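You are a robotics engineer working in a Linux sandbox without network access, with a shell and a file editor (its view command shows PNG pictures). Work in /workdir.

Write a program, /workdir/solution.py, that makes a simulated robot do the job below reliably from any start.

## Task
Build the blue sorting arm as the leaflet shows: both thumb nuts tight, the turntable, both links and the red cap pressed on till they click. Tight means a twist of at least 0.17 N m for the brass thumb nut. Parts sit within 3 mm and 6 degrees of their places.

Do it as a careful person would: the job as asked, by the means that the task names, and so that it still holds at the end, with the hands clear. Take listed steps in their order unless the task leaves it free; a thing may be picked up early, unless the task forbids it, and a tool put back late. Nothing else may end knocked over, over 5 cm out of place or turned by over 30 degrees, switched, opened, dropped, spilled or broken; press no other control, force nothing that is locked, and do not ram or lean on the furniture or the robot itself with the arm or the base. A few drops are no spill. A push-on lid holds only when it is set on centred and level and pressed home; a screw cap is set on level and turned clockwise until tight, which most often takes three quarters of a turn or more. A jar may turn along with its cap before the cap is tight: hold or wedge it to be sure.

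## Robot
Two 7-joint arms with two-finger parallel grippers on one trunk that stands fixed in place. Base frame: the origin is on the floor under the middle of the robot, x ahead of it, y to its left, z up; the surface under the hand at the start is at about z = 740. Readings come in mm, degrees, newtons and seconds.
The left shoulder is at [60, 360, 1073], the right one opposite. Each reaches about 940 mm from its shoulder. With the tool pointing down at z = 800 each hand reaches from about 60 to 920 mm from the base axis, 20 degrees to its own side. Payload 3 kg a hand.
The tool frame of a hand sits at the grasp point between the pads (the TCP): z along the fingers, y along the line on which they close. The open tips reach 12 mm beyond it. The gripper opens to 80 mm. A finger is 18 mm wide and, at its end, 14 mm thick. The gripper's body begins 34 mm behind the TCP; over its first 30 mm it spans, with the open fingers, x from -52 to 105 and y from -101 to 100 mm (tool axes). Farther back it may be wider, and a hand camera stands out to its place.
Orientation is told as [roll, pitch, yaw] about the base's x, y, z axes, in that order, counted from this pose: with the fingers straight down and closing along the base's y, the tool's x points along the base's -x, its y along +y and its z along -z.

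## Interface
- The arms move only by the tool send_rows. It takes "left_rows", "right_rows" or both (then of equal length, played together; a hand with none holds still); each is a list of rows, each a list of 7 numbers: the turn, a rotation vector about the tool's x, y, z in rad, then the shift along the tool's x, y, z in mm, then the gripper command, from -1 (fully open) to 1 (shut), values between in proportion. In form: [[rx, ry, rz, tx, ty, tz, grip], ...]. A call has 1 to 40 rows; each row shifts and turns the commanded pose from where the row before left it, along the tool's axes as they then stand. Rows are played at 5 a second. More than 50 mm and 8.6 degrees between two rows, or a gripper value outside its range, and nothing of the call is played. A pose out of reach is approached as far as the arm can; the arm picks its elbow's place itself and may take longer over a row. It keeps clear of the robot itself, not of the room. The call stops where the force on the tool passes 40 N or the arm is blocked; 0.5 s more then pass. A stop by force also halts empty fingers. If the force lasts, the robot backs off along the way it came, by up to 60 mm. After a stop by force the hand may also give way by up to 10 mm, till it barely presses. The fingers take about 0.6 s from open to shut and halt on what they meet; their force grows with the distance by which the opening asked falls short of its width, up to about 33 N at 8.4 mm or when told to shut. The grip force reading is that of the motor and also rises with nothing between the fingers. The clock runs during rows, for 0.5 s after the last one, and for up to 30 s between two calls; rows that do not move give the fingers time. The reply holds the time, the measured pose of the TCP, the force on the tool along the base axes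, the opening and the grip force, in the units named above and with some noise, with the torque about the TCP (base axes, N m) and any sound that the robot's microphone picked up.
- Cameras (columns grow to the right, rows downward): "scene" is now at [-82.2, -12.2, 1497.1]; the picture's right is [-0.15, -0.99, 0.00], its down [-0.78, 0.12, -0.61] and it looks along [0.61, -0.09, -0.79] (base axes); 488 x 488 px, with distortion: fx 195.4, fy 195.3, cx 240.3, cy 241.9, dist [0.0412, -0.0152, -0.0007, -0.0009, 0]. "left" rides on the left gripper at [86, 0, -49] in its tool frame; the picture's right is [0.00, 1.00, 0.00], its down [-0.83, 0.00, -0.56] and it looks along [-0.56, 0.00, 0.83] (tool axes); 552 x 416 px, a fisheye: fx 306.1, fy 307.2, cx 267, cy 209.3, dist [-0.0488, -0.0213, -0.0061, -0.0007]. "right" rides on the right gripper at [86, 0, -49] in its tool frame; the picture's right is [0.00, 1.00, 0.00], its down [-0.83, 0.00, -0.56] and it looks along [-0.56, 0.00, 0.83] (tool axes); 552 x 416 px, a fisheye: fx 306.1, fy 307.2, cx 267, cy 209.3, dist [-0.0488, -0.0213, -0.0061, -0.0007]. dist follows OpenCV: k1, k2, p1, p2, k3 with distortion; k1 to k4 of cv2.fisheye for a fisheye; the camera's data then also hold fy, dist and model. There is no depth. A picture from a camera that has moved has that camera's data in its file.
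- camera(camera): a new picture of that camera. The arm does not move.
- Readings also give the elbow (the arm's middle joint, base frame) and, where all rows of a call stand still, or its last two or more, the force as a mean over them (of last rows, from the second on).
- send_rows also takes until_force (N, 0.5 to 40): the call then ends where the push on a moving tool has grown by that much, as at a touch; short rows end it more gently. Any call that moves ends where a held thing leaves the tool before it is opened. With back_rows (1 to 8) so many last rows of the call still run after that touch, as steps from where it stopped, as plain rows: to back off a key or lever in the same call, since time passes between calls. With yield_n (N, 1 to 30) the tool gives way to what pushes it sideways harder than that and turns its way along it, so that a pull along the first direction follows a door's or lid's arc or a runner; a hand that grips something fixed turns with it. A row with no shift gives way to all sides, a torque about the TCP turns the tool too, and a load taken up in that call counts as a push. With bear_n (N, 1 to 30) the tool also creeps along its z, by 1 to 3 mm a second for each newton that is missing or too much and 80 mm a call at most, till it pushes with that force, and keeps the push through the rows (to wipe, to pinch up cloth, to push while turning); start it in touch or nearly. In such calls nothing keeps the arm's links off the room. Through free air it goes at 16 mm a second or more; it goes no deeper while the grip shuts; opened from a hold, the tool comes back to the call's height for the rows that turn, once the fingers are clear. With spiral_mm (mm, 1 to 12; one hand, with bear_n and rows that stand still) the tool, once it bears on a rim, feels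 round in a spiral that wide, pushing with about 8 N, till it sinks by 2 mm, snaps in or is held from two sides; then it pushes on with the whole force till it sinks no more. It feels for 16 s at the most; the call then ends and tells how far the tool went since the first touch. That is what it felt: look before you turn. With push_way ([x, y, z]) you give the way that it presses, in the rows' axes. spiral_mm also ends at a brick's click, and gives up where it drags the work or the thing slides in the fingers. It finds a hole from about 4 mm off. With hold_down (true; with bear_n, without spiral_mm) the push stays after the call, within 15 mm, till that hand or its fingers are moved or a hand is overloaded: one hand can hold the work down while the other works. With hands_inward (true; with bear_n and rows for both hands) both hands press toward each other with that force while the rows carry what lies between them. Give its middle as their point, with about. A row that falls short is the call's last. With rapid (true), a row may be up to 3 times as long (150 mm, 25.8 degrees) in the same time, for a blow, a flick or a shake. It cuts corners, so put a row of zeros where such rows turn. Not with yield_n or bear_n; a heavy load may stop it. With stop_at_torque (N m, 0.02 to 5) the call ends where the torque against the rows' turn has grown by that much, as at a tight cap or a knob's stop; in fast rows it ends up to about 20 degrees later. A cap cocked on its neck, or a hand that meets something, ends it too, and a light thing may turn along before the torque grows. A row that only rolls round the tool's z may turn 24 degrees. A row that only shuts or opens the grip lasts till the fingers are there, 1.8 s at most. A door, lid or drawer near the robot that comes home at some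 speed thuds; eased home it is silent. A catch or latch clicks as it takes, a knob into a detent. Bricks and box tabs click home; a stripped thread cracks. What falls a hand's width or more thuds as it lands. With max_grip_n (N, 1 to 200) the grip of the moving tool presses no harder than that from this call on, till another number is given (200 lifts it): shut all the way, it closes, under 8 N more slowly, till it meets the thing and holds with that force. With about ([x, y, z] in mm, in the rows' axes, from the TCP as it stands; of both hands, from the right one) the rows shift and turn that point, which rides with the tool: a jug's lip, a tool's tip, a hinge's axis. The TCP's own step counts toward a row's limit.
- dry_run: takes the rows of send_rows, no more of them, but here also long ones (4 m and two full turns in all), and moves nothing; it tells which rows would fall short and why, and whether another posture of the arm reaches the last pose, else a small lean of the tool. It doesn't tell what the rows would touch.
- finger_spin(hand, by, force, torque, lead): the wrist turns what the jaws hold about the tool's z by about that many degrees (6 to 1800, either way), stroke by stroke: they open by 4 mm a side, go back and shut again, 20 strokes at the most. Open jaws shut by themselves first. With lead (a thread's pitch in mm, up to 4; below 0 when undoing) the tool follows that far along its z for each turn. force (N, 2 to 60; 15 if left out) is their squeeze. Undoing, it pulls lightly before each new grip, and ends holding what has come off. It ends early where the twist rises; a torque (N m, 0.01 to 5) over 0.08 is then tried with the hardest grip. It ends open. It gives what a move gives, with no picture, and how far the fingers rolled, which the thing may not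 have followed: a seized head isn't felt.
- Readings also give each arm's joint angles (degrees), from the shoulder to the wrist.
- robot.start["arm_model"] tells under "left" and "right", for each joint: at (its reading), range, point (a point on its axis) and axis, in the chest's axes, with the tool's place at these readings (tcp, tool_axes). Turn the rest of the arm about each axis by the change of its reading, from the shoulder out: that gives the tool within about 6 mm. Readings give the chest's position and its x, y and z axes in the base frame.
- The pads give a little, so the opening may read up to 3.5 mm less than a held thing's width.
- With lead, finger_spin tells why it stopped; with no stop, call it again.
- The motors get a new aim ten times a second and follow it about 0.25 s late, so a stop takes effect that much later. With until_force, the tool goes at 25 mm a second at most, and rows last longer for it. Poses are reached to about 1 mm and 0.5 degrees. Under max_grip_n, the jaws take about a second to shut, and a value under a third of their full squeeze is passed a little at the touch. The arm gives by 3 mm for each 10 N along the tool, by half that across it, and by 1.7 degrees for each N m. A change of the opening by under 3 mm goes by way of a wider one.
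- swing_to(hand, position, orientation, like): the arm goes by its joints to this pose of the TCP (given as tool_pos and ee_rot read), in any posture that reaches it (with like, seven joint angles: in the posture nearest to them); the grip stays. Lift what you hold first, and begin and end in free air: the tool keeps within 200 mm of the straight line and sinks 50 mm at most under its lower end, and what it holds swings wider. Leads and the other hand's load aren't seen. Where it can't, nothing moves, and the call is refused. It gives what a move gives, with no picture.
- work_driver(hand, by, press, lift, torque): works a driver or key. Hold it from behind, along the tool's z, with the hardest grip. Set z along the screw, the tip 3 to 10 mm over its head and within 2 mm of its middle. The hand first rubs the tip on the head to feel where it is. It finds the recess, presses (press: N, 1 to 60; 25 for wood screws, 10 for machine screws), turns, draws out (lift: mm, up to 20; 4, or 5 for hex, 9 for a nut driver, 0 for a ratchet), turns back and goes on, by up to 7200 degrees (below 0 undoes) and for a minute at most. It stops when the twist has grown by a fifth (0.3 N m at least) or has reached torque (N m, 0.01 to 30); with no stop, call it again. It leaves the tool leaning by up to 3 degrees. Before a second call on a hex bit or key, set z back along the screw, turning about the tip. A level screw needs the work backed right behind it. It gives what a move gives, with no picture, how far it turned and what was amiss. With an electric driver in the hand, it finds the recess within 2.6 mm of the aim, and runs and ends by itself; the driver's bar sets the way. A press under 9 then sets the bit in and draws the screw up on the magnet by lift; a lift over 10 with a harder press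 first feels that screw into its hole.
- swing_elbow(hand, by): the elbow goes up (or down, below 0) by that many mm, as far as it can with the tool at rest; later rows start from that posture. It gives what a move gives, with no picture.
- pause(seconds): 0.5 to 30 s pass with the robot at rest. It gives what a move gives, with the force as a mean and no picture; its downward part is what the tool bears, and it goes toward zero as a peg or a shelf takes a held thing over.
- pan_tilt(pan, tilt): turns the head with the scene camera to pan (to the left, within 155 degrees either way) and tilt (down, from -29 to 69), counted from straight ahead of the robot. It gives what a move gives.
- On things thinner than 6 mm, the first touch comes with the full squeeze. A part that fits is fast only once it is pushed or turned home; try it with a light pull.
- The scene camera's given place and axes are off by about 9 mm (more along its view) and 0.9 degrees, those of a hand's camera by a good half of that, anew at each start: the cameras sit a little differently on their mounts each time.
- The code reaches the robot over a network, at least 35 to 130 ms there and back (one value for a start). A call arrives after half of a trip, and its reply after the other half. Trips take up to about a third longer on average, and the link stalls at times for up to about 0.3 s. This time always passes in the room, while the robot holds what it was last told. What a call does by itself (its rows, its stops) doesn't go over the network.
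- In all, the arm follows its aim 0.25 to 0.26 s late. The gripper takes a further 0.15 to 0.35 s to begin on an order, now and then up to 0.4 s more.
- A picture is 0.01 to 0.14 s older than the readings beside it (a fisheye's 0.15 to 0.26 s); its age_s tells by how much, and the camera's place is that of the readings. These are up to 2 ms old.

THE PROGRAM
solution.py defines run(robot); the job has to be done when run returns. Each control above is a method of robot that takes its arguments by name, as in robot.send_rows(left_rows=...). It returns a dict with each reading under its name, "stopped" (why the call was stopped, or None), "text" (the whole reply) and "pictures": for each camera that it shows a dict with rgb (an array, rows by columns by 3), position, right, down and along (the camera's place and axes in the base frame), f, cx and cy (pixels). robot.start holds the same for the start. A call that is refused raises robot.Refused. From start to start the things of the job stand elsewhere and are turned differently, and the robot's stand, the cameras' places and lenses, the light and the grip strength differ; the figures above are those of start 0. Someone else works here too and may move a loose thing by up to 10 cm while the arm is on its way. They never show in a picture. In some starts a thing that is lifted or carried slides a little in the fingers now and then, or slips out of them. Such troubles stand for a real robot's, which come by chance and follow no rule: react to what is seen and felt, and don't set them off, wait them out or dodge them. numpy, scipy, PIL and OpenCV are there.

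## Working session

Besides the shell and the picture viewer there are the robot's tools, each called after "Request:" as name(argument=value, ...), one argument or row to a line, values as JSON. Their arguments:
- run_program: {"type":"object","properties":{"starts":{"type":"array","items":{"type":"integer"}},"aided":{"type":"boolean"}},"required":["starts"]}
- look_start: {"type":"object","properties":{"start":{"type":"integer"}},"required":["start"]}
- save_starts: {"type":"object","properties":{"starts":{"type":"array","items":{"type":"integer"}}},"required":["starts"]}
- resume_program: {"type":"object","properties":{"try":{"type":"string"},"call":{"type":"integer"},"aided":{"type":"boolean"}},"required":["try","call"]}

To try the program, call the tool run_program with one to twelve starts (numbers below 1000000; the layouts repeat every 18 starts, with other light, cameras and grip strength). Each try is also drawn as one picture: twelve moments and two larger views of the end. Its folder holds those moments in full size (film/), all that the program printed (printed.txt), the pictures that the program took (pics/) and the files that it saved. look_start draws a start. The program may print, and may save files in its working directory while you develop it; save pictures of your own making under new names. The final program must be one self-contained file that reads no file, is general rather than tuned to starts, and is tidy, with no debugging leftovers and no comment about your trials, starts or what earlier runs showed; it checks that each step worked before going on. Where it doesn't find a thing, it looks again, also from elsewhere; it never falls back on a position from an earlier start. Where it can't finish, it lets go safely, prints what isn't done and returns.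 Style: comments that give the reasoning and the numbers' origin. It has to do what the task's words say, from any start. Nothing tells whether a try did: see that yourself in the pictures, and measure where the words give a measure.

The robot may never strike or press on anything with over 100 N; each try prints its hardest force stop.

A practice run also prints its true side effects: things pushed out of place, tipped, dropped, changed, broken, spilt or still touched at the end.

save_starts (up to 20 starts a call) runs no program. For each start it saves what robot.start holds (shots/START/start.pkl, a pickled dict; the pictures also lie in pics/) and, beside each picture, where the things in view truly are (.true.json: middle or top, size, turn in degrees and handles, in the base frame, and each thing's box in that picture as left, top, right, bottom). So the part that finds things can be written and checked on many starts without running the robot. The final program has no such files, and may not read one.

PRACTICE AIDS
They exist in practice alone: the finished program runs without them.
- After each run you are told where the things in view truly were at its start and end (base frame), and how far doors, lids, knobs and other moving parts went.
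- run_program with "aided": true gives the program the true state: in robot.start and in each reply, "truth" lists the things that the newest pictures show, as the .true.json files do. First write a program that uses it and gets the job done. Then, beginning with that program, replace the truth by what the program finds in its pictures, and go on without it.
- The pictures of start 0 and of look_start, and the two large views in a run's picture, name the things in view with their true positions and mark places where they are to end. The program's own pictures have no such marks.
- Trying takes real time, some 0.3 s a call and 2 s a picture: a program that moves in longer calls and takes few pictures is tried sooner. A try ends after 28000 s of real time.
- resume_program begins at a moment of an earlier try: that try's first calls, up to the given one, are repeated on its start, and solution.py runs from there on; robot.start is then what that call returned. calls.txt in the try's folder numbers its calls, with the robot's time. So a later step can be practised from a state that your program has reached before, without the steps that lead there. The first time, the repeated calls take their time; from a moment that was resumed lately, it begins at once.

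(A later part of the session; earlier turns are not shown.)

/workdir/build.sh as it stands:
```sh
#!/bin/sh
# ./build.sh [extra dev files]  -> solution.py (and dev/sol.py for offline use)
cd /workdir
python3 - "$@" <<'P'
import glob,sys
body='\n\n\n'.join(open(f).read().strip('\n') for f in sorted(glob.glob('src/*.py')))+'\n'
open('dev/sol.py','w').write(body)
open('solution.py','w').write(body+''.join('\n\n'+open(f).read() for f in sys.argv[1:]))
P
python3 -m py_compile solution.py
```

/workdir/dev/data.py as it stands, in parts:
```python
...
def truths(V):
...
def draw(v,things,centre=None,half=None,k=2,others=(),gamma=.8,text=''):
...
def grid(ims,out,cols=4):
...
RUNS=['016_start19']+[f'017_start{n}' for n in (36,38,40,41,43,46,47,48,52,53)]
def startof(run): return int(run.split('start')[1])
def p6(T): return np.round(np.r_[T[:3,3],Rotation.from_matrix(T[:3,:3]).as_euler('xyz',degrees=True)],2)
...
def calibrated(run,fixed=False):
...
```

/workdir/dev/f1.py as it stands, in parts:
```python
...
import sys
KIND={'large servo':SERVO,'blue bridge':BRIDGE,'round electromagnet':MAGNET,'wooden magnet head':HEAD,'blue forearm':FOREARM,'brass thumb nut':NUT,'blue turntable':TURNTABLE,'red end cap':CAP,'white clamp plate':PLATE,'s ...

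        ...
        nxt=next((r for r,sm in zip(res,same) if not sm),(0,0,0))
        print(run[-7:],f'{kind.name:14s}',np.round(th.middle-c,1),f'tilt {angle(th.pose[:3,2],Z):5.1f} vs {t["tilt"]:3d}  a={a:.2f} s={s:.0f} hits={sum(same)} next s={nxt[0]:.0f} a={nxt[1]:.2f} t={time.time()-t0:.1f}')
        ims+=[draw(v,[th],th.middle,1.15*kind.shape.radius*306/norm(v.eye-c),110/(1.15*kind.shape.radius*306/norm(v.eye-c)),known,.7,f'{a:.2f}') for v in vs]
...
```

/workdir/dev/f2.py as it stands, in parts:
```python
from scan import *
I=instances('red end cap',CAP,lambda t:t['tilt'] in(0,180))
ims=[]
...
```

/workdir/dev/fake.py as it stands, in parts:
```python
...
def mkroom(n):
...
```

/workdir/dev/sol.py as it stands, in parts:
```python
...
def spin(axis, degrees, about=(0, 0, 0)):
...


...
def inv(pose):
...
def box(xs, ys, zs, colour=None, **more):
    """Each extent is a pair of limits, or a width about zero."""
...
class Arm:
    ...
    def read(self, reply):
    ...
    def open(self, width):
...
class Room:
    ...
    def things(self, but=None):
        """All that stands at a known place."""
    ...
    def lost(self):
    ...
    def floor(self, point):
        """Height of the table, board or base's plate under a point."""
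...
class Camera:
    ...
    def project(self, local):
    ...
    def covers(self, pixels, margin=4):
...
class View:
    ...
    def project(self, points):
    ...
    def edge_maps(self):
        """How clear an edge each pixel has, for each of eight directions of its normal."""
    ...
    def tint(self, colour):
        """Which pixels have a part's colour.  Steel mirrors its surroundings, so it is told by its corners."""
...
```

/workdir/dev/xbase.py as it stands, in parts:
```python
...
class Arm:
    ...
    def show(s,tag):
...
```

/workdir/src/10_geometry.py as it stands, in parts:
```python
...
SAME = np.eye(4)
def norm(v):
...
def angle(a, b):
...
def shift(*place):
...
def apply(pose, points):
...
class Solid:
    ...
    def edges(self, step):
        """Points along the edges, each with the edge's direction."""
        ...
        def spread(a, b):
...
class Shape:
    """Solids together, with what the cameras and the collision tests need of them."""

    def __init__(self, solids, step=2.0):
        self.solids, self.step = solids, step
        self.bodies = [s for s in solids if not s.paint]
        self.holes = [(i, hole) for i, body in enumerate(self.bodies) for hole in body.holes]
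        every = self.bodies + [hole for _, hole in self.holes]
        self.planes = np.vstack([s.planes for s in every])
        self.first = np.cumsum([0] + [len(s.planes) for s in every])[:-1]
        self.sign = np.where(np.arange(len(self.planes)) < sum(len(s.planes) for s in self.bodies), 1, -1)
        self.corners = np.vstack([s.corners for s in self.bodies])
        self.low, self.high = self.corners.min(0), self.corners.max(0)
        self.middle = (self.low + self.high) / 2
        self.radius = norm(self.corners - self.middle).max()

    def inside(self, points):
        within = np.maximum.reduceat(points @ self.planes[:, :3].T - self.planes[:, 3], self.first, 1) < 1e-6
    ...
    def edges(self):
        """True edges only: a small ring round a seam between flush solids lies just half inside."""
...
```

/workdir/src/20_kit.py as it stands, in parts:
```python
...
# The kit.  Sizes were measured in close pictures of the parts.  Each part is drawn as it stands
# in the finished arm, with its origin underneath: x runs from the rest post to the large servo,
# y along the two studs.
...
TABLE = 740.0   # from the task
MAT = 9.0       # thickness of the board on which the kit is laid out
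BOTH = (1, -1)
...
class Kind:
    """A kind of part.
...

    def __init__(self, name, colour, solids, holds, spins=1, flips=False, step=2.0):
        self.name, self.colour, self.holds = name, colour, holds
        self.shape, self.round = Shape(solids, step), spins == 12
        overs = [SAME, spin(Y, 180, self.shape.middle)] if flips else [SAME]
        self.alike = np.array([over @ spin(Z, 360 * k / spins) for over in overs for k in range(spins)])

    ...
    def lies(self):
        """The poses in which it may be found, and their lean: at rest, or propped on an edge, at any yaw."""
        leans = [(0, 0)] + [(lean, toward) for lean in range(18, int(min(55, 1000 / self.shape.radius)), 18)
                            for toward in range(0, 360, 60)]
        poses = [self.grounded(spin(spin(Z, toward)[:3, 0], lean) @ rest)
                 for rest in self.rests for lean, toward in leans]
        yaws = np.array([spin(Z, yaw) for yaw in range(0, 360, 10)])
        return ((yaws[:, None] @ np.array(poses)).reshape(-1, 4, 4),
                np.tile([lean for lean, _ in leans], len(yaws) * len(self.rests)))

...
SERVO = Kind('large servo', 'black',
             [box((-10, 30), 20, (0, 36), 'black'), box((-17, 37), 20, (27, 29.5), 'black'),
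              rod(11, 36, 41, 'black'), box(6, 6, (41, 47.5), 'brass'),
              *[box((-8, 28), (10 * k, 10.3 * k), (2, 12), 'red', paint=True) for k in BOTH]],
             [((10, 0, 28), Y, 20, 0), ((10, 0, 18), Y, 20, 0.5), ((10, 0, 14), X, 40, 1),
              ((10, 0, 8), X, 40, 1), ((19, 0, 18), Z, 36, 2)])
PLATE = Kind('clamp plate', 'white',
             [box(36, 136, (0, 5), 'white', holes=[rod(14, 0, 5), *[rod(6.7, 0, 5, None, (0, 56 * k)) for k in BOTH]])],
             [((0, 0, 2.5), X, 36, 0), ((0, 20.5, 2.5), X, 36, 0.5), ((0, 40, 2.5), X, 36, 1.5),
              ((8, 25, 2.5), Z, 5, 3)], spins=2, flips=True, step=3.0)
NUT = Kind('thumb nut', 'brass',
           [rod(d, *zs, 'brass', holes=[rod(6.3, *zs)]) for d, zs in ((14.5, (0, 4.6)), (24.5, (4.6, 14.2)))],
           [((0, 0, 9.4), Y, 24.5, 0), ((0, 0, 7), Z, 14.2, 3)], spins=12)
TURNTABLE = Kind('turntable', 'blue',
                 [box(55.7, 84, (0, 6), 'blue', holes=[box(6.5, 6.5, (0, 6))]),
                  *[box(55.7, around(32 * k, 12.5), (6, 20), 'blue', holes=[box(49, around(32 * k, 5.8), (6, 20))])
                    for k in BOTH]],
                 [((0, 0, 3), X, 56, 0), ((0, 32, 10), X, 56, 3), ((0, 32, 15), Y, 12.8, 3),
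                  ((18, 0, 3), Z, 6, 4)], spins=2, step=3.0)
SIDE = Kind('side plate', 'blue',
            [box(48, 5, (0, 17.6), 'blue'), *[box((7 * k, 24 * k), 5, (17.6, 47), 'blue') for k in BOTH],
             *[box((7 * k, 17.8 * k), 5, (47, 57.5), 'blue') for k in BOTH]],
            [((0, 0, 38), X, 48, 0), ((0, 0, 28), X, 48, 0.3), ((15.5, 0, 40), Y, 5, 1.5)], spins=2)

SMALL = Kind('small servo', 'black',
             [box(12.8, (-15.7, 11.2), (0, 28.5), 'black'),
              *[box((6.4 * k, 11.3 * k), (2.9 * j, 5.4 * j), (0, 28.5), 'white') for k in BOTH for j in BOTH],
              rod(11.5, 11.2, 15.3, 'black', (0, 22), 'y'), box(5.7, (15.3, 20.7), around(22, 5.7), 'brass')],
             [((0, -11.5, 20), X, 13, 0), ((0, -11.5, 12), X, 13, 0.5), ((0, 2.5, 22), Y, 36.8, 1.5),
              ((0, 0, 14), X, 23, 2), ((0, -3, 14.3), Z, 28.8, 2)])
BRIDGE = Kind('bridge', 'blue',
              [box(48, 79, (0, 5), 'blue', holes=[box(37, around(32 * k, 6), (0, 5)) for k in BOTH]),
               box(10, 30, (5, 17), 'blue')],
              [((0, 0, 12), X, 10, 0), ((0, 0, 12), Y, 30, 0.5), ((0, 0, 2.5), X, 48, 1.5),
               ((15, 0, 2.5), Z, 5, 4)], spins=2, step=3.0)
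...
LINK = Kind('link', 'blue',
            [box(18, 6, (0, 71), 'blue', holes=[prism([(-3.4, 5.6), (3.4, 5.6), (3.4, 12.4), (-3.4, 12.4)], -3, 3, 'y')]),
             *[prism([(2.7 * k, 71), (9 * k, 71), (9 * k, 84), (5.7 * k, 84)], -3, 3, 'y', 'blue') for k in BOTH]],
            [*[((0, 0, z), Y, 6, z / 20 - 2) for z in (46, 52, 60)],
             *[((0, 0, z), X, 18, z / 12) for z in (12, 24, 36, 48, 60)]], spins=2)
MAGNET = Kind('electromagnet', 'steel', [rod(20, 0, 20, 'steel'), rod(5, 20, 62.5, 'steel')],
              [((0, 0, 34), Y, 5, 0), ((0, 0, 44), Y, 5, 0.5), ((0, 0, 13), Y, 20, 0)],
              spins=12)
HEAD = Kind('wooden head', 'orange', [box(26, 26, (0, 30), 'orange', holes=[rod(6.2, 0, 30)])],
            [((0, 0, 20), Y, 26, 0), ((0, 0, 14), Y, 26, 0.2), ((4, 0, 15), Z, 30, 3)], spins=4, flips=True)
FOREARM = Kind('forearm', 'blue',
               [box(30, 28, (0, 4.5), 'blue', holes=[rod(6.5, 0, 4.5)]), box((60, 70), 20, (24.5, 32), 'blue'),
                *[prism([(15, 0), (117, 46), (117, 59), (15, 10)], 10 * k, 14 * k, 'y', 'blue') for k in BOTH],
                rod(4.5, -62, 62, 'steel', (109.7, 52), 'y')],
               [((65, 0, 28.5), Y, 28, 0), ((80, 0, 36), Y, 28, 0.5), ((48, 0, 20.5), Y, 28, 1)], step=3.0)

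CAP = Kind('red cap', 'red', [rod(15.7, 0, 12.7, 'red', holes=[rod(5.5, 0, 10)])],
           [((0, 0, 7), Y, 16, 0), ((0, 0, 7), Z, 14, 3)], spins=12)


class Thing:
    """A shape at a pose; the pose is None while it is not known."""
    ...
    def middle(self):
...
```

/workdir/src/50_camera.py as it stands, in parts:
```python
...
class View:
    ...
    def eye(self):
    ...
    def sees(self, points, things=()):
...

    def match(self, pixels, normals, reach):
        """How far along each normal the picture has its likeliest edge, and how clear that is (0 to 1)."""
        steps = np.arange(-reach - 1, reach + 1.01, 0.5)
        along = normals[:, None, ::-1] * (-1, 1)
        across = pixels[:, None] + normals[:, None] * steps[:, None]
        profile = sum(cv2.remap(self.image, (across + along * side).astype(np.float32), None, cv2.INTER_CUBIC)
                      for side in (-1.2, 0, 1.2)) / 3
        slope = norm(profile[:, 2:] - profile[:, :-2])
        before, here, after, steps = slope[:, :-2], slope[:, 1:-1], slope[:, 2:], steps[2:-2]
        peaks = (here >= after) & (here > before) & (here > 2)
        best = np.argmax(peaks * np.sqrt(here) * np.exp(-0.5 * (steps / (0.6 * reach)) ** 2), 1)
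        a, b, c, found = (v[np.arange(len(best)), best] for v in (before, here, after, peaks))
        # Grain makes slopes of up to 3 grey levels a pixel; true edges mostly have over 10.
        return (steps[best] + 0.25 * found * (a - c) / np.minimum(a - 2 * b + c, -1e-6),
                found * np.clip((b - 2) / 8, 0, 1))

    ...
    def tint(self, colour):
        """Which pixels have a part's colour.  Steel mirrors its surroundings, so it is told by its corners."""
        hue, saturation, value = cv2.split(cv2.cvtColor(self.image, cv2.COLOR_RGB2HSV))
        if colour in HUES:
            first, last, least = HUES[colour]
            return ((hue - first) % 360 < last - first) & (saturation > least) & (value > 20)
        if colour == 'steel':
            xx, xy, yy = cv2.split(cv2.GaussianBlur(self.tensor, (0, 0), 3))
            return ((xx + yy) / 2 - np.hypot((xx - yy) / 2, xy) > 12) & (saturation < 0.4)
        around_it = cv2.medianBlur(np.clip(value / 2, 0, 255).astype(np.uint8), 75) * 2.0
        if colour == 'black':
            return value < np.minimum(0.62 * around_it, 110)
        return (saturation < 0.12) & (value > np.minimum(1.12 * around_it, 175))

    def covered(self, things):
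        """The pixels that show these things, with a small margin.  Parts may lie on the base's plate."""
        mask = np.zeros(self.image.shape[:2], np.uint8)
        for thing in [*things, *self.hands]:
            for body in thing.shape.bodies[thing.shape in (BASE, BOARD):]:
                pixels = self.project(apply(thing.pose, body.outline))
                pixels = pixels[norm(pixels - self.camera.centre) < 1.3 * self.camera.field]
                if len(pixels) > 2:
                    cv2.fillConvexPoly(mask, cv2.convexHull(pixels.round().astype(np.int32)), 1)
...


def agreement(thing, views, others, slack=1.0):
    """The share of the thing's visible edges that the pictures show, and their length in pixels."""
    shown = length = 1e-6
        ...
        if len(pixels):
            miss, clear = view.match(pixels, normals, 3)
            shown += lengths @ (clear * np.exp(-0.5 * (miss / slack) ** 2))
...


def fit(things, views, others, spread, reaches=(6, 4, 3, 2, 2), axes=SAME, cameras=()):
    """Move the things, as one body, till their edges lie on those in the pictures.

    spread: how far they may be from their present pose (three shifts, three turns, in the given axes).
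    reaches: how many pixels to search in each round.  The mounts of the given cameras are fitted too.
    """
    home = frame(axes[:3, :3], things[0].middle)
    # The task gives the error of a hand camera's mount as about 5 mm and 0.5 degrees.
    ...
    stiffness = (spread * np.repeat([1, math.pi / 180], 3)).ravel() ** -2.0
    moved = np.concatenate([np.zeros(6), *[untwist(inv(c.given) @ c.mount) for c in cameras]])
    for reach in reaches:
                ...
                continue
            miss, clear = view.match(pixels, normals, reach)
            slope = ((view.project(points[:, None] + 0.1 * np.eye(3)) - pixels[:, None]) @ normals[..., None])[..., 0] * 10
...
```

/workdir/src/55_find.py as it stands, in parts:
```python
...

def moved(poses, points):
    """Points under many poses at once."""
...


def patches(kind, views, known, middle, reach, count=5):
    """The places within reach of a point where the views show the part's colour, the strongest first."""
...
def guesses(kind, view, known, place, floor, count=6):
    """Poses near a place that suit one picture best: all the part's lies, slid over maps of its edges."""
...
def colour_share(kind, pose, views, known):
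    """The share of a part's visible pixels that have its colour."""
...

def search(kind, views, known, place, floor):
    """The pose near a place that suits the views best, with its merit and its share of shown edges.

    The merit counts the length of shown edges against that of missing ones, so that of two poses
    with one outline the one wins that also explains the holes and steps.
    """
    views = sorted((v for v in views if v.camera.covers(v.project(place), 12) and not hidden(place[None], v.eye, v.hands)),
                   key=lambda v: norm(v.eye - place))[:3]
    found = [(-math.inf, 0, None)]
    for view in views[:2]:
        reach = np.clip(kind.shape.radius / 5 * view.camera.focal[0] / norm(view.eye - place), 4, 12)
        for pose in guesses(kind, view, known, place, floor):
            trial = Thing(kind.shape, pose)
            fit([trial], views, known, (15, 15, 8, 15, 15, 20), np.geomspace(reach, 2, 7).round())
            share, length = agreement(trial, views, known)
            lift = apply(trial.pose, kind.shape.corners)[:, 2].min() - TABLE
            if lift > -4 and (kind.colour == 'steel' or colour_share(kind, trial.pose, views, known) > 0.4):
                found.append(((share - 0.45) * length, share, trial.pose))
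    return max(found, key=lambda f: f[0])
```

```bash
cd /workdir && python3 - <<'E'
s=open('src/10_geometry.py').read()
s=s.replace('''    """Solids together, with what the cameras and the collision tests need of them."""

    def __init__(self, solids, step=2.0):
        self.solids, self.step = solids, step
''','''    """Solids together, with what the cameras and the collision tests need of them.

    step: the spacing of points on its edges.  contrast: the slope, in grey levels a pixel, from
    which an edge counts in full; grain makes slopes of up to 3.
    """

    def __init__(self, solids, step=2.0, contrast=10):
        self.solids, self.step, self.contrast = solids, step, contrast
''')
open('src/10_geometry.py','w').write(s)
s=open('src/20_kit.py').read()
s=s.replace("spins=1, flips=False, step=2.0):","spins=1, flips=False, **looks):").replace("Shape(solids, step), spins == 12","Shape(solids, **looks), spins == 12")
s=s.replace("""CAP = Kind(""","""# The gloss on the cap's dome must not pass for the hole in its underside, hence the high contrast.
CAP = Kind(""").replace("((0, 0, 7), Z, 14, 3)], spins=12)\n\n\nclass Thing","((0, 0, 7), Z, 14, 3)], spins=12, contrast=26)\n\n\nclass Thing")
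s=s.replace("""        leans = [(0, 0)] + [(lean, toward) for lean in range(18, int(min(55, 1000 / self.shape.radius)), 18)
                            for toward in range(0, 360, 60)]
""","""        most = min(54, 900 / self.shape.radius)   # the board's edge props a small part more steeply
        leans = [(0, 0), *itertools.product(np.linspace(0, most, round(most / 18) + 1)[1:], range(0, 360, 60))]
""")
open('src/20_kit.py','w').write(s)
s=open('src/50_camera.py').read()
s=s.replace("def match(self, pixels, normals, reach):","def match(self, pixels, normals, reach, contrast):")
s=s.replace("""        # Grain makes slopes of up to 3 grey levels a pixel; true edges mostly have over 10.
""","").replace("np.clip((b - 2) / 8, 0, 1))","np.clip((b - 2) / (contrast - 2), 0, 1))")
s=s.replace("view.match(pixels, normals, 3)","view.match(pixels, normals, 3, thing.shape.contrast)").replace("view.match(pixels, normals, reach)","view.match(pixels, normals, reach, thing.shape.contrast)")
s+='''

def merit(share, length):
    """Shown edges count for a pose and missing ones against it, so that of two poses with one
    outline the one wins that also explains the holes and steps."""
    return (share - 0.45) * length


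def refine(thing, views, others, spread, axes=SAME, hop=3.5):
    """Fit a thing from its present pose and from a few beside it, since a fit can catch on the
    wrong one of two parallel edges.  Returns the share of its edges that the pictures show."""
    start, best = thing.pose, None
    hops = [k * hop * axes[:3, i] for i in range(3) if spread[i] > hop / 2 for k in BOTH]
    for offset in [np.zeros(3)] + hops:
        thing.pose = start
        fit([thing], views, others, spread, axes=axes, offset=offset)
        found = agreement(thing, views, others)
        if best is None or merit(*found) > merit(*best[0]) + 0.02 * found[1]:
            best = found, thing.pose
    thing.pose = best[1]
    return best[0][0]
'''
s=s.replace("axes=SAME, cameras=()):","axes=SAME, offset=(0, 0, 0), cameras=()):")
s=s.replace("""    reaches: how many pixels to search in each round.  The mounts of the given cameras are fitted too.
    \"\"\"
""","""    reaches: how many pixels to search in each round, beginning at the given offset.
    The mounts of the given cameras are fitted too.
    \"\"\"
    for thing in things:
        thing.pose = shift(offset) @ thing.pose
""")
s=s.replace("moved = np.concatenate([np.zeros(6), *","moved = np.concatenate([offset @ axes[:3, :3], np.zeros(3), *")
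open('src/50_camera.py','w').write(s)
s=open('src/55_find.py').read()
s=s[:s.index("def search(")]+'''def search(kind, views, known, place, floor):
    """The pose near a place that suits the views best, as (merit, share of shown edges, pose)."""
    views = sorted((v for v in views if v.sees(place[None])[0]), key=lambda v: norm(v.eye - place))[:3]
    found = []
    for view in views[:2]:
        reach = np.clip(kind.shape.radius / 5 * view.camera.focal[0] / norm(view.eye - place), 4, 12)
        for pose in guesses(kind, view, known, place, floor):
            trial = Thing(kind.shape, pose)
            fit([trial], views, known, FREE, np.geomspace(reach, 2, 7).round())
            found.append((merit(*agreement(trial, views, known)), trial))
    best = (-math.inf, 0, None)
    for _, trial in sorted(found, key=lambda f: -f[0])[:3]:
        refine(trial, views, known, FREE, trial.pose)
        share, length = agreement(trial, views, known)
        sunk = apply(trial.pose, kind.shape.corners)[:, 2].min() < TABLE - 4
        coloured = kind.colour == 'steel' or colour_share(kind, trial.pose, views, known) > 0.4
        if merit(share, length) > best[0] and coloured and not sunk:
            best = merit(share, length), share, trial.pose
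    return best
'''
s=s.replace('''def moved(poses, points):''','''FREE = (12, 12, 12, 15, 15, 15)   # spread for the fit of a part that may lie anyhow


def moved(poses, points):''')
open('src/55_find.py','w').write(s)
E
./build.sh; cd dev; cat > f3.py <<'E'
from data import *
import sys
KIND={'large servo':SERVO,'blue bridge':BRIDGE,'round electromagnet':MAGNET,'wooden magnet head':HEAD,'blue forearm':FOREARM,'brass thumb nut':NUT,'blue turntable':TURNTABLE,'red end cap':CAP,'white clamp plate':PLATE,'small servo':SMALL,'blue side plate':SIDE,'blue forked link':LINK}
for run in RUNS[int(sys.argv[1]):int(sys.argv[2])]:
    V,base,B=calibrated(run); room=mkroom(startof(run)); room.base.pose=base.pose
    vs=[v for v in V if v.tag in('first','over','calib')]
    T=[t for t in truths(V) if t['name'] in KIND]
    def err(p):
        t=min((t for t in T if KIND[t['name']] is p.kind),key=lambda t:norm(p.middle-t['centre'])); return np.round(p.middle-t['centre'],1),round(angle(p.pose[:3,2],Z)),t['tilt']
    for p in room.parts:
        if p.rack is not None: p.pose=base.pose@p.rack
    out=[]
    for p in room.parts:
        if p.rack is not None:
            near=sorted([v for v in vs if v.sees(p.middle[None])[0]],key=lambda v:norm(v.eye-p.middle))[:4]
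            a=refine(p,near,room.things(p),(3,3,1,3,3,3)); out.append(f'{p.kind.name[:6]} {a:.2f} {norm(err(p)[0]):.1f}')
            if a<.5: p.pose=None
    print(run[-7:],' | '.join(out))
    for p in sorted(room.lost(),key=lambda p:(p.kind.colour=='steel',-p.shape.radius)):
        t0=time.time(); res=[]
        for place in patches(p.kind,vs,room.things(),base.pose[:3,3]+(-35,0,0),480):
            res.append(search(p.kind,vs,room.things(),place,room.floor(place)))
        if not res: print('   ',p.name,'no patch'); continue
        m,a,p.pose=max(res,key=lambda r:r[0])
        print(f'    {p.kind.name:14s}',*(err(p) if p.pose is not None else ['NONE']),' '.join(f'{r[0]:.0f}/{r[1]:.2f}' for r in res),f't={time.time()-t0:.1f}')
E
(python3 f3.py 0 5 > ../v/o1.txt &  python3 f3.py 5 11 > ../v/o2.txt; wait); cat ../v/o1.txt ../v/o2.txt
```

```text
start19 clamp  0.94 0.4 | side p 0.79 0.7 | side p 0.76 1.0 | small  0.77 2.0 | small  0.80 0.3 | link 0.83 1.9 | link 0.82 2.3 | forear 0.79 1.8
    turntable      [-0.5 -0.1 -1. ] 1 0 1633/0.85 37/0.48 1626/0.85 1633/0.85 35/0.46 t=10.3
    bridge         [-0.3 -0.2  0.2] 0 0 689/0.87 706/0.88 396/0.92 603/0.89 60/0.50 t=6.9
    large servo    [-278.3 -304.5  -21.4] 109 0 -inf/0.00 74/0.60 -inf/0.00 -217/0.17 36/0.52 t=9.6
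    wooden head    [-0.1 -1.2 -1. ] 1 0 283/0.92 283/0.92 283/0.92 283/0.92 283/0.92 t=6.2
    thumb nut      [-0.   1.1 -0.5] 2 0 208/0.88 178/0.87 155/0.85 175/0.87 206/0.87 t=7.1
    thumb nut      [-0.7  0.8 -0.6] 0 0 178/0.87 175/0.87 149/0.90 146/0.89 178/0.87 t=7.3
    red cap        [-0.2  0.8 -1.1] 0 0 182/0.94 -inf/0.00 -inf/0.00 -inf/0.00 -inf/0.00 t=4.5
    electromagnet  [-1.  -0.5 -1.7] 1 0 203/0.80 -24/0.40 30/0.74 -14/0.42 -17/0.42 t=6.0
start36 clamp  0.85 0.7 | side p 0.78 0.8 | side p 0.77 0.6 | small  0.78 2.0 | small  0.77 1.0 | link 0.80 1.3 | link 0.74 1.2 | forear 0.22 91.6
    forearm        [-0.7 -0.4  2. ] 24 25 -95/0.40 -132/0.40 934/0.73 -57/0.43 935/0.73 t=10.9
    turntable      [-0.5 -0.3 -0.2] 0 0 864/0.84 32/0.47 905/0.82 923/0.82 860/0.84 t=10.4
    bridge         [-0.3 -0.4  0.6] 0 0 636/0.85 636/0.85 -41/0.42 682/0.87 -61/0.41 t=7.6
    large servo    [ -61.3 -161.7   -2.9] 71 0 -179/0.26 -185/0.25 -81/0.36 -100/0.34 -169/0.26 t=12.2
    wooden head    [-0.3 -1.  -1.3] 1 0 352/0.94 405/0.94 352/0.94 192/0.68 405/0.94 t=7.3
    thumb nut      [-0.7  0.1 -0.8] 1 0 154/0.87 233/0.88 137/0.85 43/0.57 232/0.88 t=6.7
    thumb nut      [ 1.3  1.9 -2.4] 13 0 154/0.87 137/0.85 141/0.85 143/0.86 152/0.88 t=6.0
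    red cap        [ 0.7 -0.1 -1.5] 0 0 144/0.83 -inf/0.00 -inf/0.00 -inf/0.00 -inf/0.00 t=4.7
    electromagnet  [ 0.7 -1.3 -1.4] 1 0 -35/0.38 -43/0.36 -44/0.38 209/0.73 -42/0.05 t=6.0
start38 clamp  0.86 1.4 | side p 0.74 0.6 | side p 0.71 0.6 | small  0.77 1.9 | small  0.73 1.0 | link 0.84 0.7 | link 0.82 0.8 | forear 0.79 1.9
    turntable      [-1.1 -0.1 -0.5] 0 0 1139/0.84 -46/0.43 961/0.83 1048/0.85 10/0.46 t=11.3
    bridge         [-0.1 -0.8  0.5] 0 0 697/0.89 -25/0.43 698/0.89 -inf/0.00 -inf/0.00 t=6.6
    large servo    [-236.9  314.5  -21.2] 117 0 -inf/0.00 -inf/0.00 -126/0.31 -inf/0.00 -151/0.29 t=12.7
    wooden head    [ 0.1 -1.1  0. ] 18 19 204/0.87 205/0.87 205/0.87 204/0.87 204/0.87 t=6.1
    thumb nut      [-0.5  1.6 -0.9] 2 0 212/0.92 167/0.90 212/0.91 66/0.65 212/0.92 t=7.1
    thumb nut      [-0.6  0.1 -0.4] 1 0 167/0.90 66/0.65 161/0.92 210/0.91 161/0.92 t=6.7
    red cap        [-0.6 -1.4 -1.5] 1 0 118/0.88 -inf/0.00 119/0.88 -inf/0.00 -inf/0.00 t=5.0
    electromagnet  [-0.1 -1.3  0.6] 1 0 120/0.78 3/0.46 -34/0.34 0/1.00 32/0.73 t=5.5
start40 clamp  0.84 0.7 | side p 0.71 0.6 | side p 0.73 0.5 | small  0.68 0.6 | small  0.74 0.8 | link 0.70 0.8 | link 0.69 1.1 | forear 0.20 118.9
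    forearm        [  5.1 -17.1  -0.3] 21 32 -322/0.32 -284/0.31 -294/0.34 -570/0.26 107/0.50 t=12.1
    turntable      [ 0.  -0.4 -0.1] 0 0 796/0.80 -136/0.39 802/0.79 859/0.77 796/0.80 t=11.6
    bridge         [ 0.4 -1.1  1.1] 12 11 471/0.78 469/0.78 -48/0.40 -29/0.42 -inf/0.00 t=7.6
    large servo    [-295.6 -394.2  -18.3] 99 0 -44/0.40 1/0.45 -inf/0.00 5/0.46 15/0.48 t=12.5
    wooden head    [ 0.4 -0.5 -0.1] 1 0 374/0.87 93/0.56 374/0.87 292/0.88 -29/0.41 t=6.7
    thumb nut      [-0.3 -1.1  1.6] 10 0 114/0.77 85/0.70 69/0.64 116/0.75 74/0.64 t=6.7
    thumb nut      [-4.  -0.2  3. ] 126 57 85/0.70 74/0.64 80/0.68 80/0.68 62/0.63 t=6.9
    red cap        [ 0.   0.6 -0.9] 2 0 69/0.66 -inf/0.00 -inf/0.00 -inf/0.00 -inf/0.00 t=4.7
    electromagnet  [0.2 0.5 0.4] 0 0 0/1.00 0/1.00 212/0.70 0/1.00 -28/0.40 t=5.6
start41 clamp  0.86 0.8 | side p 0.80 1.6 | side p 0.81 2.1 | small  0.69 0.0 | small  0.76 0.5 | link 0.77 0.9 | link 0.73 0.6 | forear 0.86 1.6
    turntable      [ 0.1  0.2 -0.8] 1 0 985/0.82 46/0.47 986/0.82 814/0.82 -17/0.44 t=11.0
    bridge         [-0.1  0.4 -0.3] 1 0 721/0.87 360/0.67 93/0.51 -inf/0.00 66/0.51 t=7.6
    large servo    [-171.2  181.5    9.4] 94 90 -13/0.40 -47/0.36 35/0.60 35/0.60 32/0.59 t=5.9
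    wooden head    [ 0.5  0.  -0.9] 2 0 243/0.88 241/0.88 218/0.87 217/0.87 242/0.88 t=5.9
    thumb nut      [-0.1  1.1 -1.1] 2 0 157/0.76 150/0.74 159/0.76 155/0.75 154/0.75 t=6.8
    thumb nut      NONE -inf/0.00 t=1.5
    red cap        [ 0.2  0.3 -2.4] 2 0 -inf/0.00 81/0.87 -inf/0.00 3/0.47 -inf/0.00 t=4.8
    electromagnet  [ 0.6 -0.1 -0.5] 1 0 28/0.65 6/0.48 114/0.75 6/0.53 11/0.48 t=4.8
start43 clamp  0.87 1.1 | side p 0.80 1.5 | side p 0.85 1.8 | small  0.76 1.4 | small  0.81 1.1 | link 0.86 0.4 | link 0.80 0.7 | forear 0.85 1.7
    turntable      [ 0.   0.2 -0.2] 0 0 872/0.82 63/0.48 873/0.82 825/0.83 687/0.82 t=10.4
    bridge         [-0.3  0.1  0.1] 1 0 685/0.89 617/0.92 383/0.68 712/0.87 712/0.87 t=6.6
    large servo    [-177.4 -521.4    6.2] 134 90 -26/0.39 10/0.47 41/0.56 103/0.61 4/0.46 t=7.5
    wooden head    [-1.4  0.   0.1] 1 0 265/0.84 42/0.56 264/0.84 264/0.84 64/0.62 t=6.0
    thumb nut      [-0.   0.3  0.4] 90 90 175/0.75 81/0.79 174/0.75 88/0.61 171/0.74 t=6.5
    thumb nut      [-3.   3.  -0.2] 151 24 81/0.79 57/0.76 61/0.68 72/0.77 28/0.81 t=5.4
    red cap        [-0.3  0.3 -0.5] 177 0 -inf/0.00 -inf/0.00 64/0.77 64/0.84 -inf/0.00 t=4.9
    electromagnet  [ 0.  -0.1 -0. ] 0 0 6/0.49 25/0.58 -1/0.45 135/0.77 31/0.61 t=4.8
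start46 clamp  0.87 0.9 | side p 0.78 1.0 | side p 0.72 1.0 | small  0.79 0.9 | small  0.77 1.0 | link 0.78 1.1 | link 0.80 1.4 | forear 0.80 2.0
    turntable      [-0.3  0.  -0.1] 0 0 1232/0.85 -34/0.44 1235/0.85 558/0.68 154/0.51 t=9.9
    bridge         [ 0.3 -0.2  1.3] 0 0 720/0.87 722/0.87 743/0.89 588/0.88 -inf/0.00 t=7.3
    large servo    [ 0.1 -0.4 -0.6] 1 0 639/0.71 -41/0.37 -6/0.43 -inf/0.00 -20/0.38 t=8.8
    wooden head    [ 0.  -0.2  0.8] 25 26 224/0.83 144/0.79 223/0.83 -28/0.40 45/0.54 t=5.6
    thumb nut      [-1.1  1.  -1.1] 19 20 160/0.84 88/0.64 103/0.82 155/0.83 158/0.84 t=6.2
    thumb nut      [ 1.2 -0.6  0.3] 10 0 88/0.64 103/0.82 92/0.64 84/0.64 89/0.66 t=6.0
    red cap        [ 1.1 -0.8  0.3] 179 180 93/0.85 -inf/0.00 -inf/0.00 -inf/0.00 -inf/0.00 t=4.7
    electromagnet  [ 0.4 -0.2  0.6] 1 0 126/0.77 11/0.62 126/0.77 0/1.00 9/0.56 t=4.5
start47 clamp  0.92 0.5 | side p 0.70 1.1 | side p 0.70 1.0 | small  0.68 1.9 | small  0.73 0.6 | link 0.81 1.7 | link 0.77 1.7 | forear 0.78 0.9
    turntable      [-0.4 -0.2 -0.8] 0 0 1091/0.85 -2/0.45 982/0.85 688/0.72 927/0.84 t=10.5
    bridge         [ 0.   0.1 -0.2] 0 0 732/0.85 731/0.84 390/0.66 731/0.84 731/0.84 t=8.0
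    large servo    [-243.5 -203.3   -3.3] 102 16 -68/0.37 -103/0.33 -57/0.36 -97/0.31 -inf/0.00 t=11.2
    wooden head    [ 0.1 -2.2 -1.7] 1 0 250/0.89 199/0.83 252/0.90 236/0.88 -42/0.37 t=5.6
    thumb nut      [ 0.2  0.2 -1.7] 5 0 122/0.86 87/0.75 112/0.83 88/0.76 64/0.76 t=5.8
    thumb nut      [-1.3 -0.2 -1.1] 3 0 87/0.75 88/0.76 64/0.76 63/0.64 86/0.75 t=6.3
    red cap        [ 0.5 -0.1 -1.5] 2 0 42/0.71 -inf/0.00 -inf/0.00 -inf/0.00 -inf/0.00 t=4.9
    electromagnet  [-0.3 -0.2 -0. ] 1 0 22/0.51 154/0.79 12/0.53 32/0.73 -inf/0.00 t=5.9
start48 clamp  0.90 0.7 | side p 0.76 1.1 | side p 0.76 1.4 | small  0.78 1.6 | small  0.80 0.8 | link 0.86 1.5 | link 0.79 1.3 | forear 0.76 1.2
    turntable      [ 0.1 -0.4 -1. ] 0 0 1643/0.90 -48/0.40 1643/0.90 1164/0.90 -102/0.41 t=11.4
    bridge         [ 0.6 -0.4 -0.4] 10 10 623/0.89 622/0.89 104/0.55 -inf/0.00 -81/0.38 t=7.6
    large servo    [-138.8  -32.8   -8.7] 119 0 -63/0.37 -inf/0.00 -134/0.29 -54/0.40 -97/0.32 t=11.4
    wooden head    [ 0.7 -0.5 -0.2] 2 0 224/0.89 224/0.89 224/0.89 226/0.89 108/0.68 t=5.7
    thumb nut      [-0.4  1.  -0.8] 1 0 224/0.94 134/0.78 225/0.94 223/0.95 223/0.94 t=7.0
    thumb nut      [-0.4 -0.3 -1.2] 19 20 134/0.78 62/0.61 134/0.72 113/0.77 -inf/0.00 t=7.0
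    red cap        [ 0.7 -0.1 -0.5] 1 0 99/0.90 -inf/0.00 -inf/0.00 -inf/0.00 -inf/0.00 t=4.9
    electromagnet  [-0.2 -0.8 -1.4] 1 0 211/0.81 18/0.71 23/0.76 21/0.72 0/1.00 t=5.2
start52 clamp  0.89 1.2 | side p 0.80 0.9 | side p 0.74 0.8 | small  0.77 1.5 | small  0.78 0.9 | link 0.83 0.9 | link 0.87 1.0 | forear 0.79 2.0
    turntable      [-0.  -0.   0.4] 0 0 963/0.81 43/0.47 959/0.81 993/0.82 -13/0.44 t=10.6
    bridge         [-0.5 -0.3  1. ] 0 0 667/0.93 433/0.72 -inf/0.00 322/0.72 761/0.93 t=7.1
    large servo    [-199.4 -619.6   -3.2] 102 0 -inf/0.00 -inf/0.00 55/0.52 -131/0.28 -169/0.22 t=11.8
    wooden head    [ 0.  -0.5  0. ] 0 0 384/0.90 -44/0.40 384/0.90 384/0.90 6/0.46 t=7.3
    thumb nut      [ 0.   0.9 -0.2] 2 0 218/0.91 110/0.78 187/0.86 219/0.90 217/0.91 t=6.7
    thumb nut      [ 0.5 -0.  -0.4] 50 48 110/0.78 96/0.72 35/0.55 96/0.72 110/0.78 t=6.3
    red cap        [ 0.2  0.4 -0.2] 92 87 104/0.85 -inf/0.00 -inf/0.00 -inf/0.00 -inf/0.00 t=4.4
    electromagnet  [-0.9  0.1 -0.9] 0 0 48/0.79 47/0.80 247/0.85 63/0.62 62/0.63 t=5.3
start53 clamp  0.88 0.8 | side p 0.70 1.5 | side p 0.74 1.3 | small  0.71 2.2 | small  0.74 0.9 | link 0.79 1.0 | link 0.84 0.8 | forear 0.80 1.4
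    turntable      [-0.6  0.2 -0.8] 17 16 685/0.82 -151/0.33 683/0.82 684/0.82 -212/0.36 t=10.6
    bridge         [-0.4 -0.3  0.6] 1 0 717/0.86 690/0.85 347/0.66 373/0.67 -111/0.38 t=8.3
    large servo    [-226.1  123.9   -8.7] 94 0 -41/0.36 -41/0.37 -48/0.33 1/0.45 -58/0.34 t=8.6
    wooden head    [-0.4  0.6 -0.5] 0 0 360/0.91 330/0.92 364/0.92 -inf/0.00 319/0.90 t=5.9
    thumb nut      [-0.1  0.4 -0.6] 1 0 264/0.86 136/0.82 264/0.87 309/0.92 308/0.92 t=6.5
    thumb nut      [-1.   0.1 -0.5] 2 0 136/0.82 133/0.82 116/0.85 134/0.82 136/0.83 t=6.8
    red cap        [ 0.3 -0.5 -1.7] 1 0 118/0.80 -inf/0.00 -inf/0.00 -inf/0.00 -inf/0.00 t=4.5
    electromagnet  [-0.5 -1.8  1. ] 4 0 112/0.73 21/0.51 9/0.47 8/0.51 0/1.00 t=5.8
```

```bash
cd /workdir/dev; cat > f4.py <<'E'
from data import *
ims=[]
for run in [RUNS[i] for i in (0,1,2,4,7,10)]:
    V,base,B=calibrated(run)
    c=np.array([t for t in truths(V) if t['name']=='large servo'][0]['centre'])
    for v in sorted([v for v in V if v.tag in('first','over','calib') and v.sees(c[None])[0]],key=lambda v:angle(v.pose[:3,2],c-v.eye))[:2]:
        im=np.clip(v.image,0,255).astype(np.uint8); im[v.tint('black')]=(255,0,255); cv2.circle(im,tuple(v.project(c).astype(int)),40,(255,255,0)); ims.append(cv2.resize(im,None,fx=.8,fy=.8))
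grid(ims,'../v/a.png',4)
E
python3 f4.py
```

```text
(no output)
```

View /workdir/v/a.png

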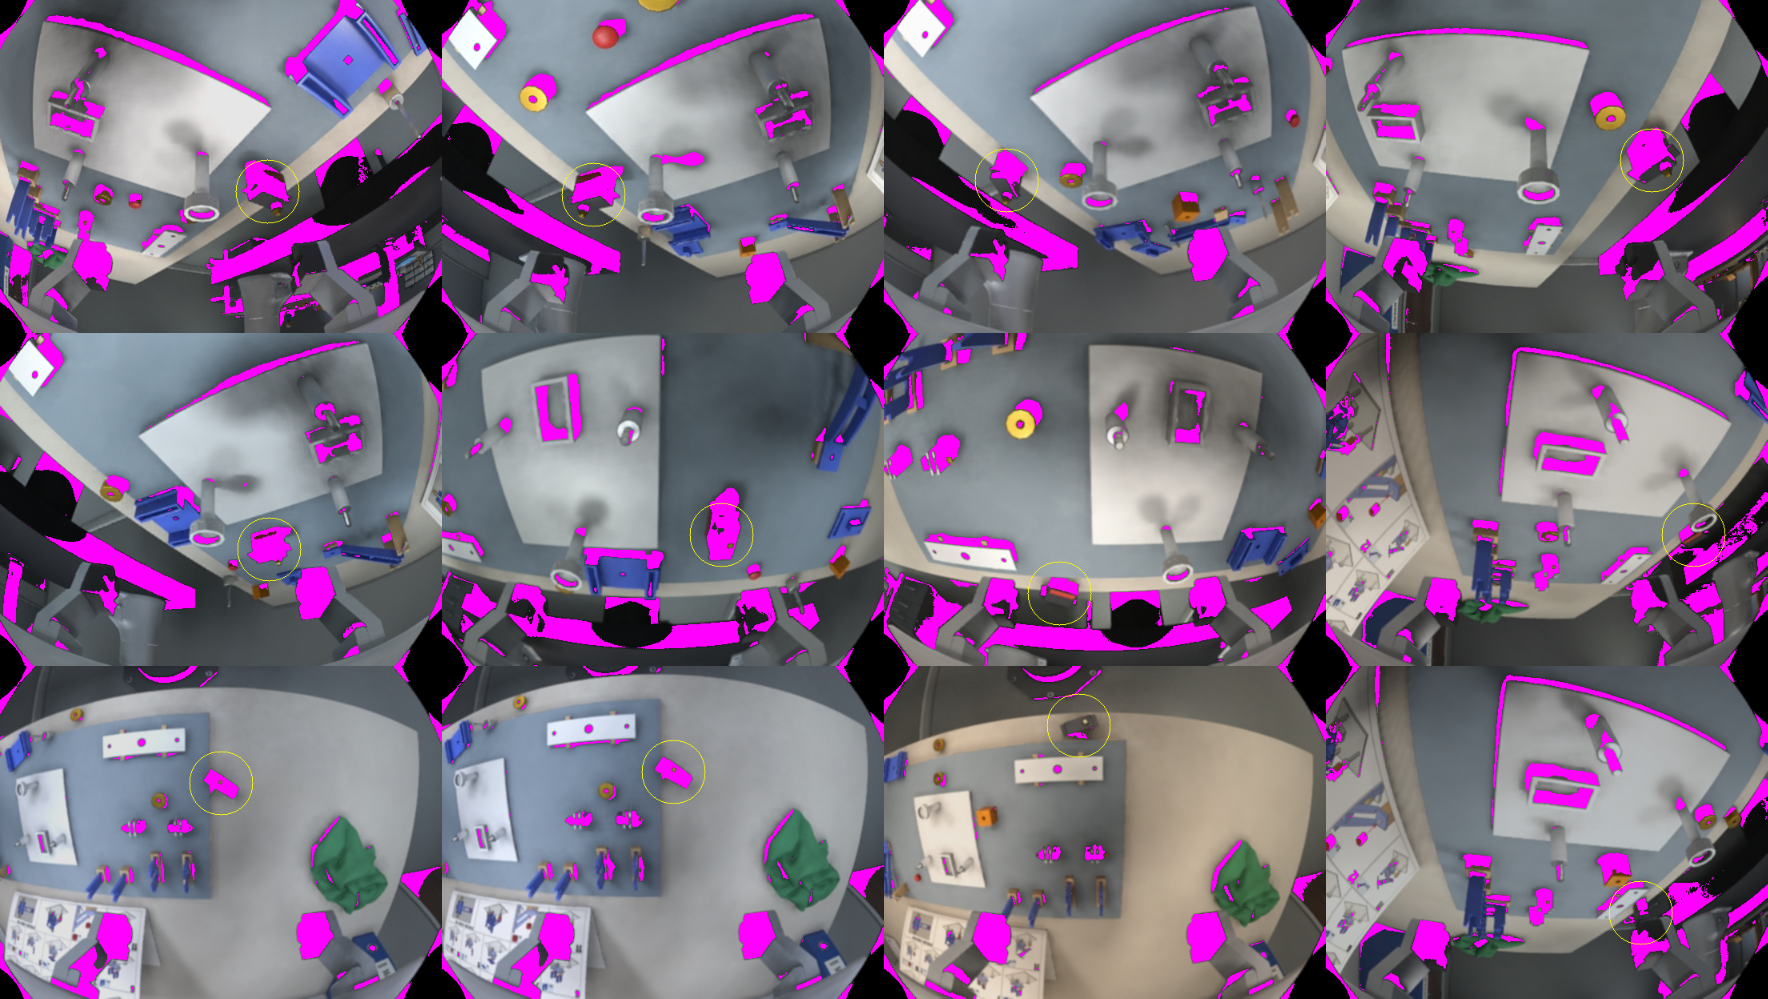

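```bash
cd /workdir && python3 - <<'E'
s=open('src/50_camera.py').read()
old=s[s.index("        around_it = cv2.medianBlur"):s.index("    def covered(")]
new='''        # Black and white are judged against what is round them, since the arms cast deep shadows.
        patch = np.ones((round(70 * self.camera.focal[0] / max(self.eye[2] - TABLE, 120)),) * 2)
        if colour == 'black':
            ground = cv2.morphologyEx(cv2.medianBlur(value, 5), cv2.MORPH_CLOSE, patch)
            return (value < 0.68 * ground) & (value < 125) & (ground > 100) & (saturation < 0.45)
        return (saturation < 0.15) & (value > 150)

'''
s=s.replace(old,new)
open('src/50_camera.py','w').write(s)
E
./build.sh; cd dev; cat > f5.py <<'E'
from data import *
KIND={'large servo':SERVO,'round electromagnet':MAGNET,'red end cap':CAP,'brass thumb nut':NUT}
for run in RUNS:
    V,base,B=calibrated(run); room=mkroom(startof(run)); room.base.pose=base.pose
    for p in room.parts:
        if p.rack is not None: p.pose=base.pose@p.rack
    for tags in (('first','over'),('first','over','calib')):
      vs=[v for v in V if v.tag in tags]; out=[]
      for t in truths(V):
        if t['name'] in KIND:
            d=[norm(p[:2]-t['centre'][:2]) for p in patches(KIND[t['name']],vs,room.things(),base.pose[:3,3]+(-35,0,0),480,12)]
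            out.append(f"{t['name'][-6:]} {np.argmax(np.array(d)<18) if min(d)<18 else '-'}/{len(d)} {min(d):.0f}")
      print(run[-2:],len(vs),' | '.join(out))
E
python3 f5.py
```

```text
19 6  servo 0/12 9 | magnet 0/12 2 | mb nut 0/12 2 | mb nut 1/12 1 | nd cap 0/10 1
19 14  servo -/12 183 | magnet 0/12 2 | mb nut 0/12 4 | mb nut 1/12 1 | nd cap 0/12 1
36 6  servo 4/12 11 | magnet 3/12 3 | mb nut 0/12 2 | mb nut 1/12 1 | nd cap 0/6 2
36 14  servo 4/12 6 | magnet 3/12 7 | mb nut 0/12 6 | mb nut 1/12 3 | nd cap 0/12 2
38 6  servo 0/12 6 | magnet 0/12 3 | mb nut 1/12 3 | mb nut 0/12 0 | nd cap 0/7 1
38 14  servo -/12 168 | magnet 0/12 3 | mb nut 0/12 3 | mb nut 1/12 0 | nd cap 0/12 1
40 6  servo 0/12 6 | magnet 1/12 2 | mb nut 0/12 2 | mb nut 1/12 1 | nd cap 0/6 1
40 14  servo 1/12 3 | magnet 4/12 6 | mb nut 0/12 4 | mb nut 1/12 1 | nd cap 0/12 1
41 3  servo 5/12 14 | magnet 3/12 3 | mb nut 0/7 0 | mb nut -/7 220 | nd cap 2/12 1
41 7  servo -/12 154 | magnet 2/12 3 | mb nut 0/8 0 | mb nut 7/8 12 | nd cap 0/12 1
43 3  servo 3/12 7 | magnet 5/12 7 | mb nut 1/8 9 | mb nut 0/8 8 | nd cap 2/11 2
43 7  servo -/12 341 | magnet 3/12 4 | mb nut 1/12 12 | mb nut 0/12 3 | nd cap 2/12 2
46 6  servo 0/12 5 | magnet 0/12 0 | mb nut 1/12 2 | mb nut 0/12 3 | nd cap 0/6 5
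46 14  servo 0/12 5 | magnet 0/12 0 | mb nut 0/12 3 | mb nut 1/12 7 | nd cap 0/12 7
47 6  servo 0/12 1 | magnet 0/12 2 | mb nut 0/12 2 | mb nut 1/12 3 | nd cap 0/4 2
47 14  servo -/12 297 | magnet 1/12 5 | mb nut 0/12 2 | mb nut 1/12 8 | nd cap 0/12 2
48 6  servo 0/12 4 | magnet 0/12 3 | mb nut 0/12 2 | mb nut 1/12 3 | nd cap 0/7 3
48 14  servo -/12 191 | magnet 0/12 3 | mb nut 0/12 2 | mb nut 1/12 7 | nd cap 0/12 6
52 6  servo 4/12 3 | magnet 0/12 1 | mb nut 0/12 4 | mb nut 1/12 2 | nd cap 0/5 3
52 14  servo -/12 250 | magnet 2/12 1 | mb nut 1/12 4 | mb nut 0/12 2 | nd cap 0/12 8
53 6  servo 0/12 10 | magnet 0/12 2 | mb nut 1/12 4 | mb nut 0/12 0 | nd cap 0/5 2
53 14  servo 0/12 5 | magnet 0/12 4 | mb nut 1/12 4 | mb nut 0/12 0 | nd cap 0/12 2
```

```bash
cd /workdir/dev; cat > l1.py <<'E'
from data import *
ims=[]
for run in RUNS:
    V,base,B=calibrated(run); vs=[v for v in V if v.tag in('first','over')]
    feet=np.array([[base.pose@shift(d,0,-MAT)@spin(Z,yaw) for yaw in np.arange(-15,15.1,.75)] for d in range(140,300,2)])
    P=moved(feet,np.linspace(-150,150,40)[:,None]*Y); hit=look=0
    for v in vs:
        px=v.project(P.reshape(len(P),-1,3)).astype(np.float32); free=np.float32(~v.covered([]))
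        clear=np.max(v.edge_maps(),0)
        ok=v.camera.covers(px)*cv2.remap(free,px,None,0)
        hit=hit+(ok*cv2.remap(clear,px,None,1)).reshape(P.shape[:3]).sum(2); look=look+ok.reshape(P.shape[:3]).sum(2)
    s=hit/(look+10); best=s.max(1); i=np.argmax(best>.75*best.max()); j=s[i].argmax()
    print(run[-2:],140+2*i,-15+.75*j,best[max(i-5,0):i+8].round(2),best.max().round(2))
    res=[]
    for dy in range(-60,61,12):
      for lean in (15,22,30):
        t=Thing(Shape([box((0,1),424,(0,300))],10.),feet[i,j]@shift(0,dy,0)@spin(Y,lean)); fit([t],V[:7],[],(4,10,4,.1,8,1),(8,6,4,3,2)); res.append((agreement(t,V[:7],[])[0],t))
    a,t=max(res,key=lambda r:r[0]); print('    ',round(a,2),p6(inv(B)@t.pose))
    if len(ims)<8: ims+=[draw(V[2],[t],k=.8),draw(V[1],[t],k=.8)]
grid(ims,'../v/a.png',4)
E
python3 l1.py
```

```text
19 186 -4.5 [0.46 0.51 0.59 0.65 0.67 0.78 0.94 0.93 0.81 0.79 0.68 0.7  0.8 ] 0.94
     0.88 [183.62  -1.22  -2.98  -0.16  30.15  -5.92]
36 204 -6.75 [0.44 0.47 0.55 0.61 0.64 0.75 0.94 0.91 0.77 0.79 0.71 0.73 0.83] 0.94
     0.96 [201.61   1.16  -3.05  -0.16  30.27  -8.19]
38 180 -3.75 [0.41 0.44 0.51 0.58 0.64 0.79 0.95 0.87 0.75 0.72 0.68 0.71 0.75] 0.95
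     0.94 [176.07  -6.29  -2.93  -0.56  30.03  -4.75]
40 170 0.0 [0.44 0.43 0.45 0.52 0.57 0.9  0.94 0.83 0.74 0.69 0.63 0.76 0.72] 0.94
     0.9 [167.37 -25.85  -3.34  -0.12  30.22  -0.17]
41 166 -0.75 [0.5  0.49 0.62 0.63 0.67 0.84 0.9  0.76 0.72 0.68 0.7  0.78 0.7 ] 0.9
     0.92 [162.94 -13.09  -4.11  -0.22  29.83  -0.79]
43 192 -5.25 [0.48 0.46 0.55 0.61 0.63 0.83 0.89 0.75 0.7  0.66 0.63 0.69 0.67] 0.89
     0.92 [189.33  -2.81  -4.32  -0.05  30.01  -5.55]
46 176 1.5 [0.46 0.5  0.55 0.62 0.68 0.88 0.94 0.75 0.73 0.7  0.69 0.84 0.72] 0.94
     0.91 [173.07 -16.04  -3.19  -0.07  30.66   1.78]
47 166 0.75 [0.52 0.52 0.56 0.64 0.7  0.94 0.94 0.76 0.73 0.69 0.72 0.8  0.7 ] 0.94
     0.83 [162.72  -0.44  -3.75  -0.15  29.95   0.61]
48 174 3.0 [0.46 0.46 0.53 0.59 0.65 0.82 0.94 0.81 0.71 0.71 0.65 0.78 0.65] 0.94
     0.81 [172.36 -27.24  -2.77  -0.14  30.56   2.65]
52 178 1.5 [0.36 0.42 0.52 0.55 0.66 0.88 0.93 0.67 0.63 0.55 0.55 0.6  0.52] 0.93
     0.93 [174.91  -3.42  -3.77  -0.23  30.03   1.05]
53 168 -0.75 [0.51 0.49 0.51 0.61 0.68 0.9  0.95 0.79 0.75 0.69 0.7  0.77 0.69] 0.95
     0.94 [164.07 -21.67  -3.67  -0.18  30.48  -1.17]
```

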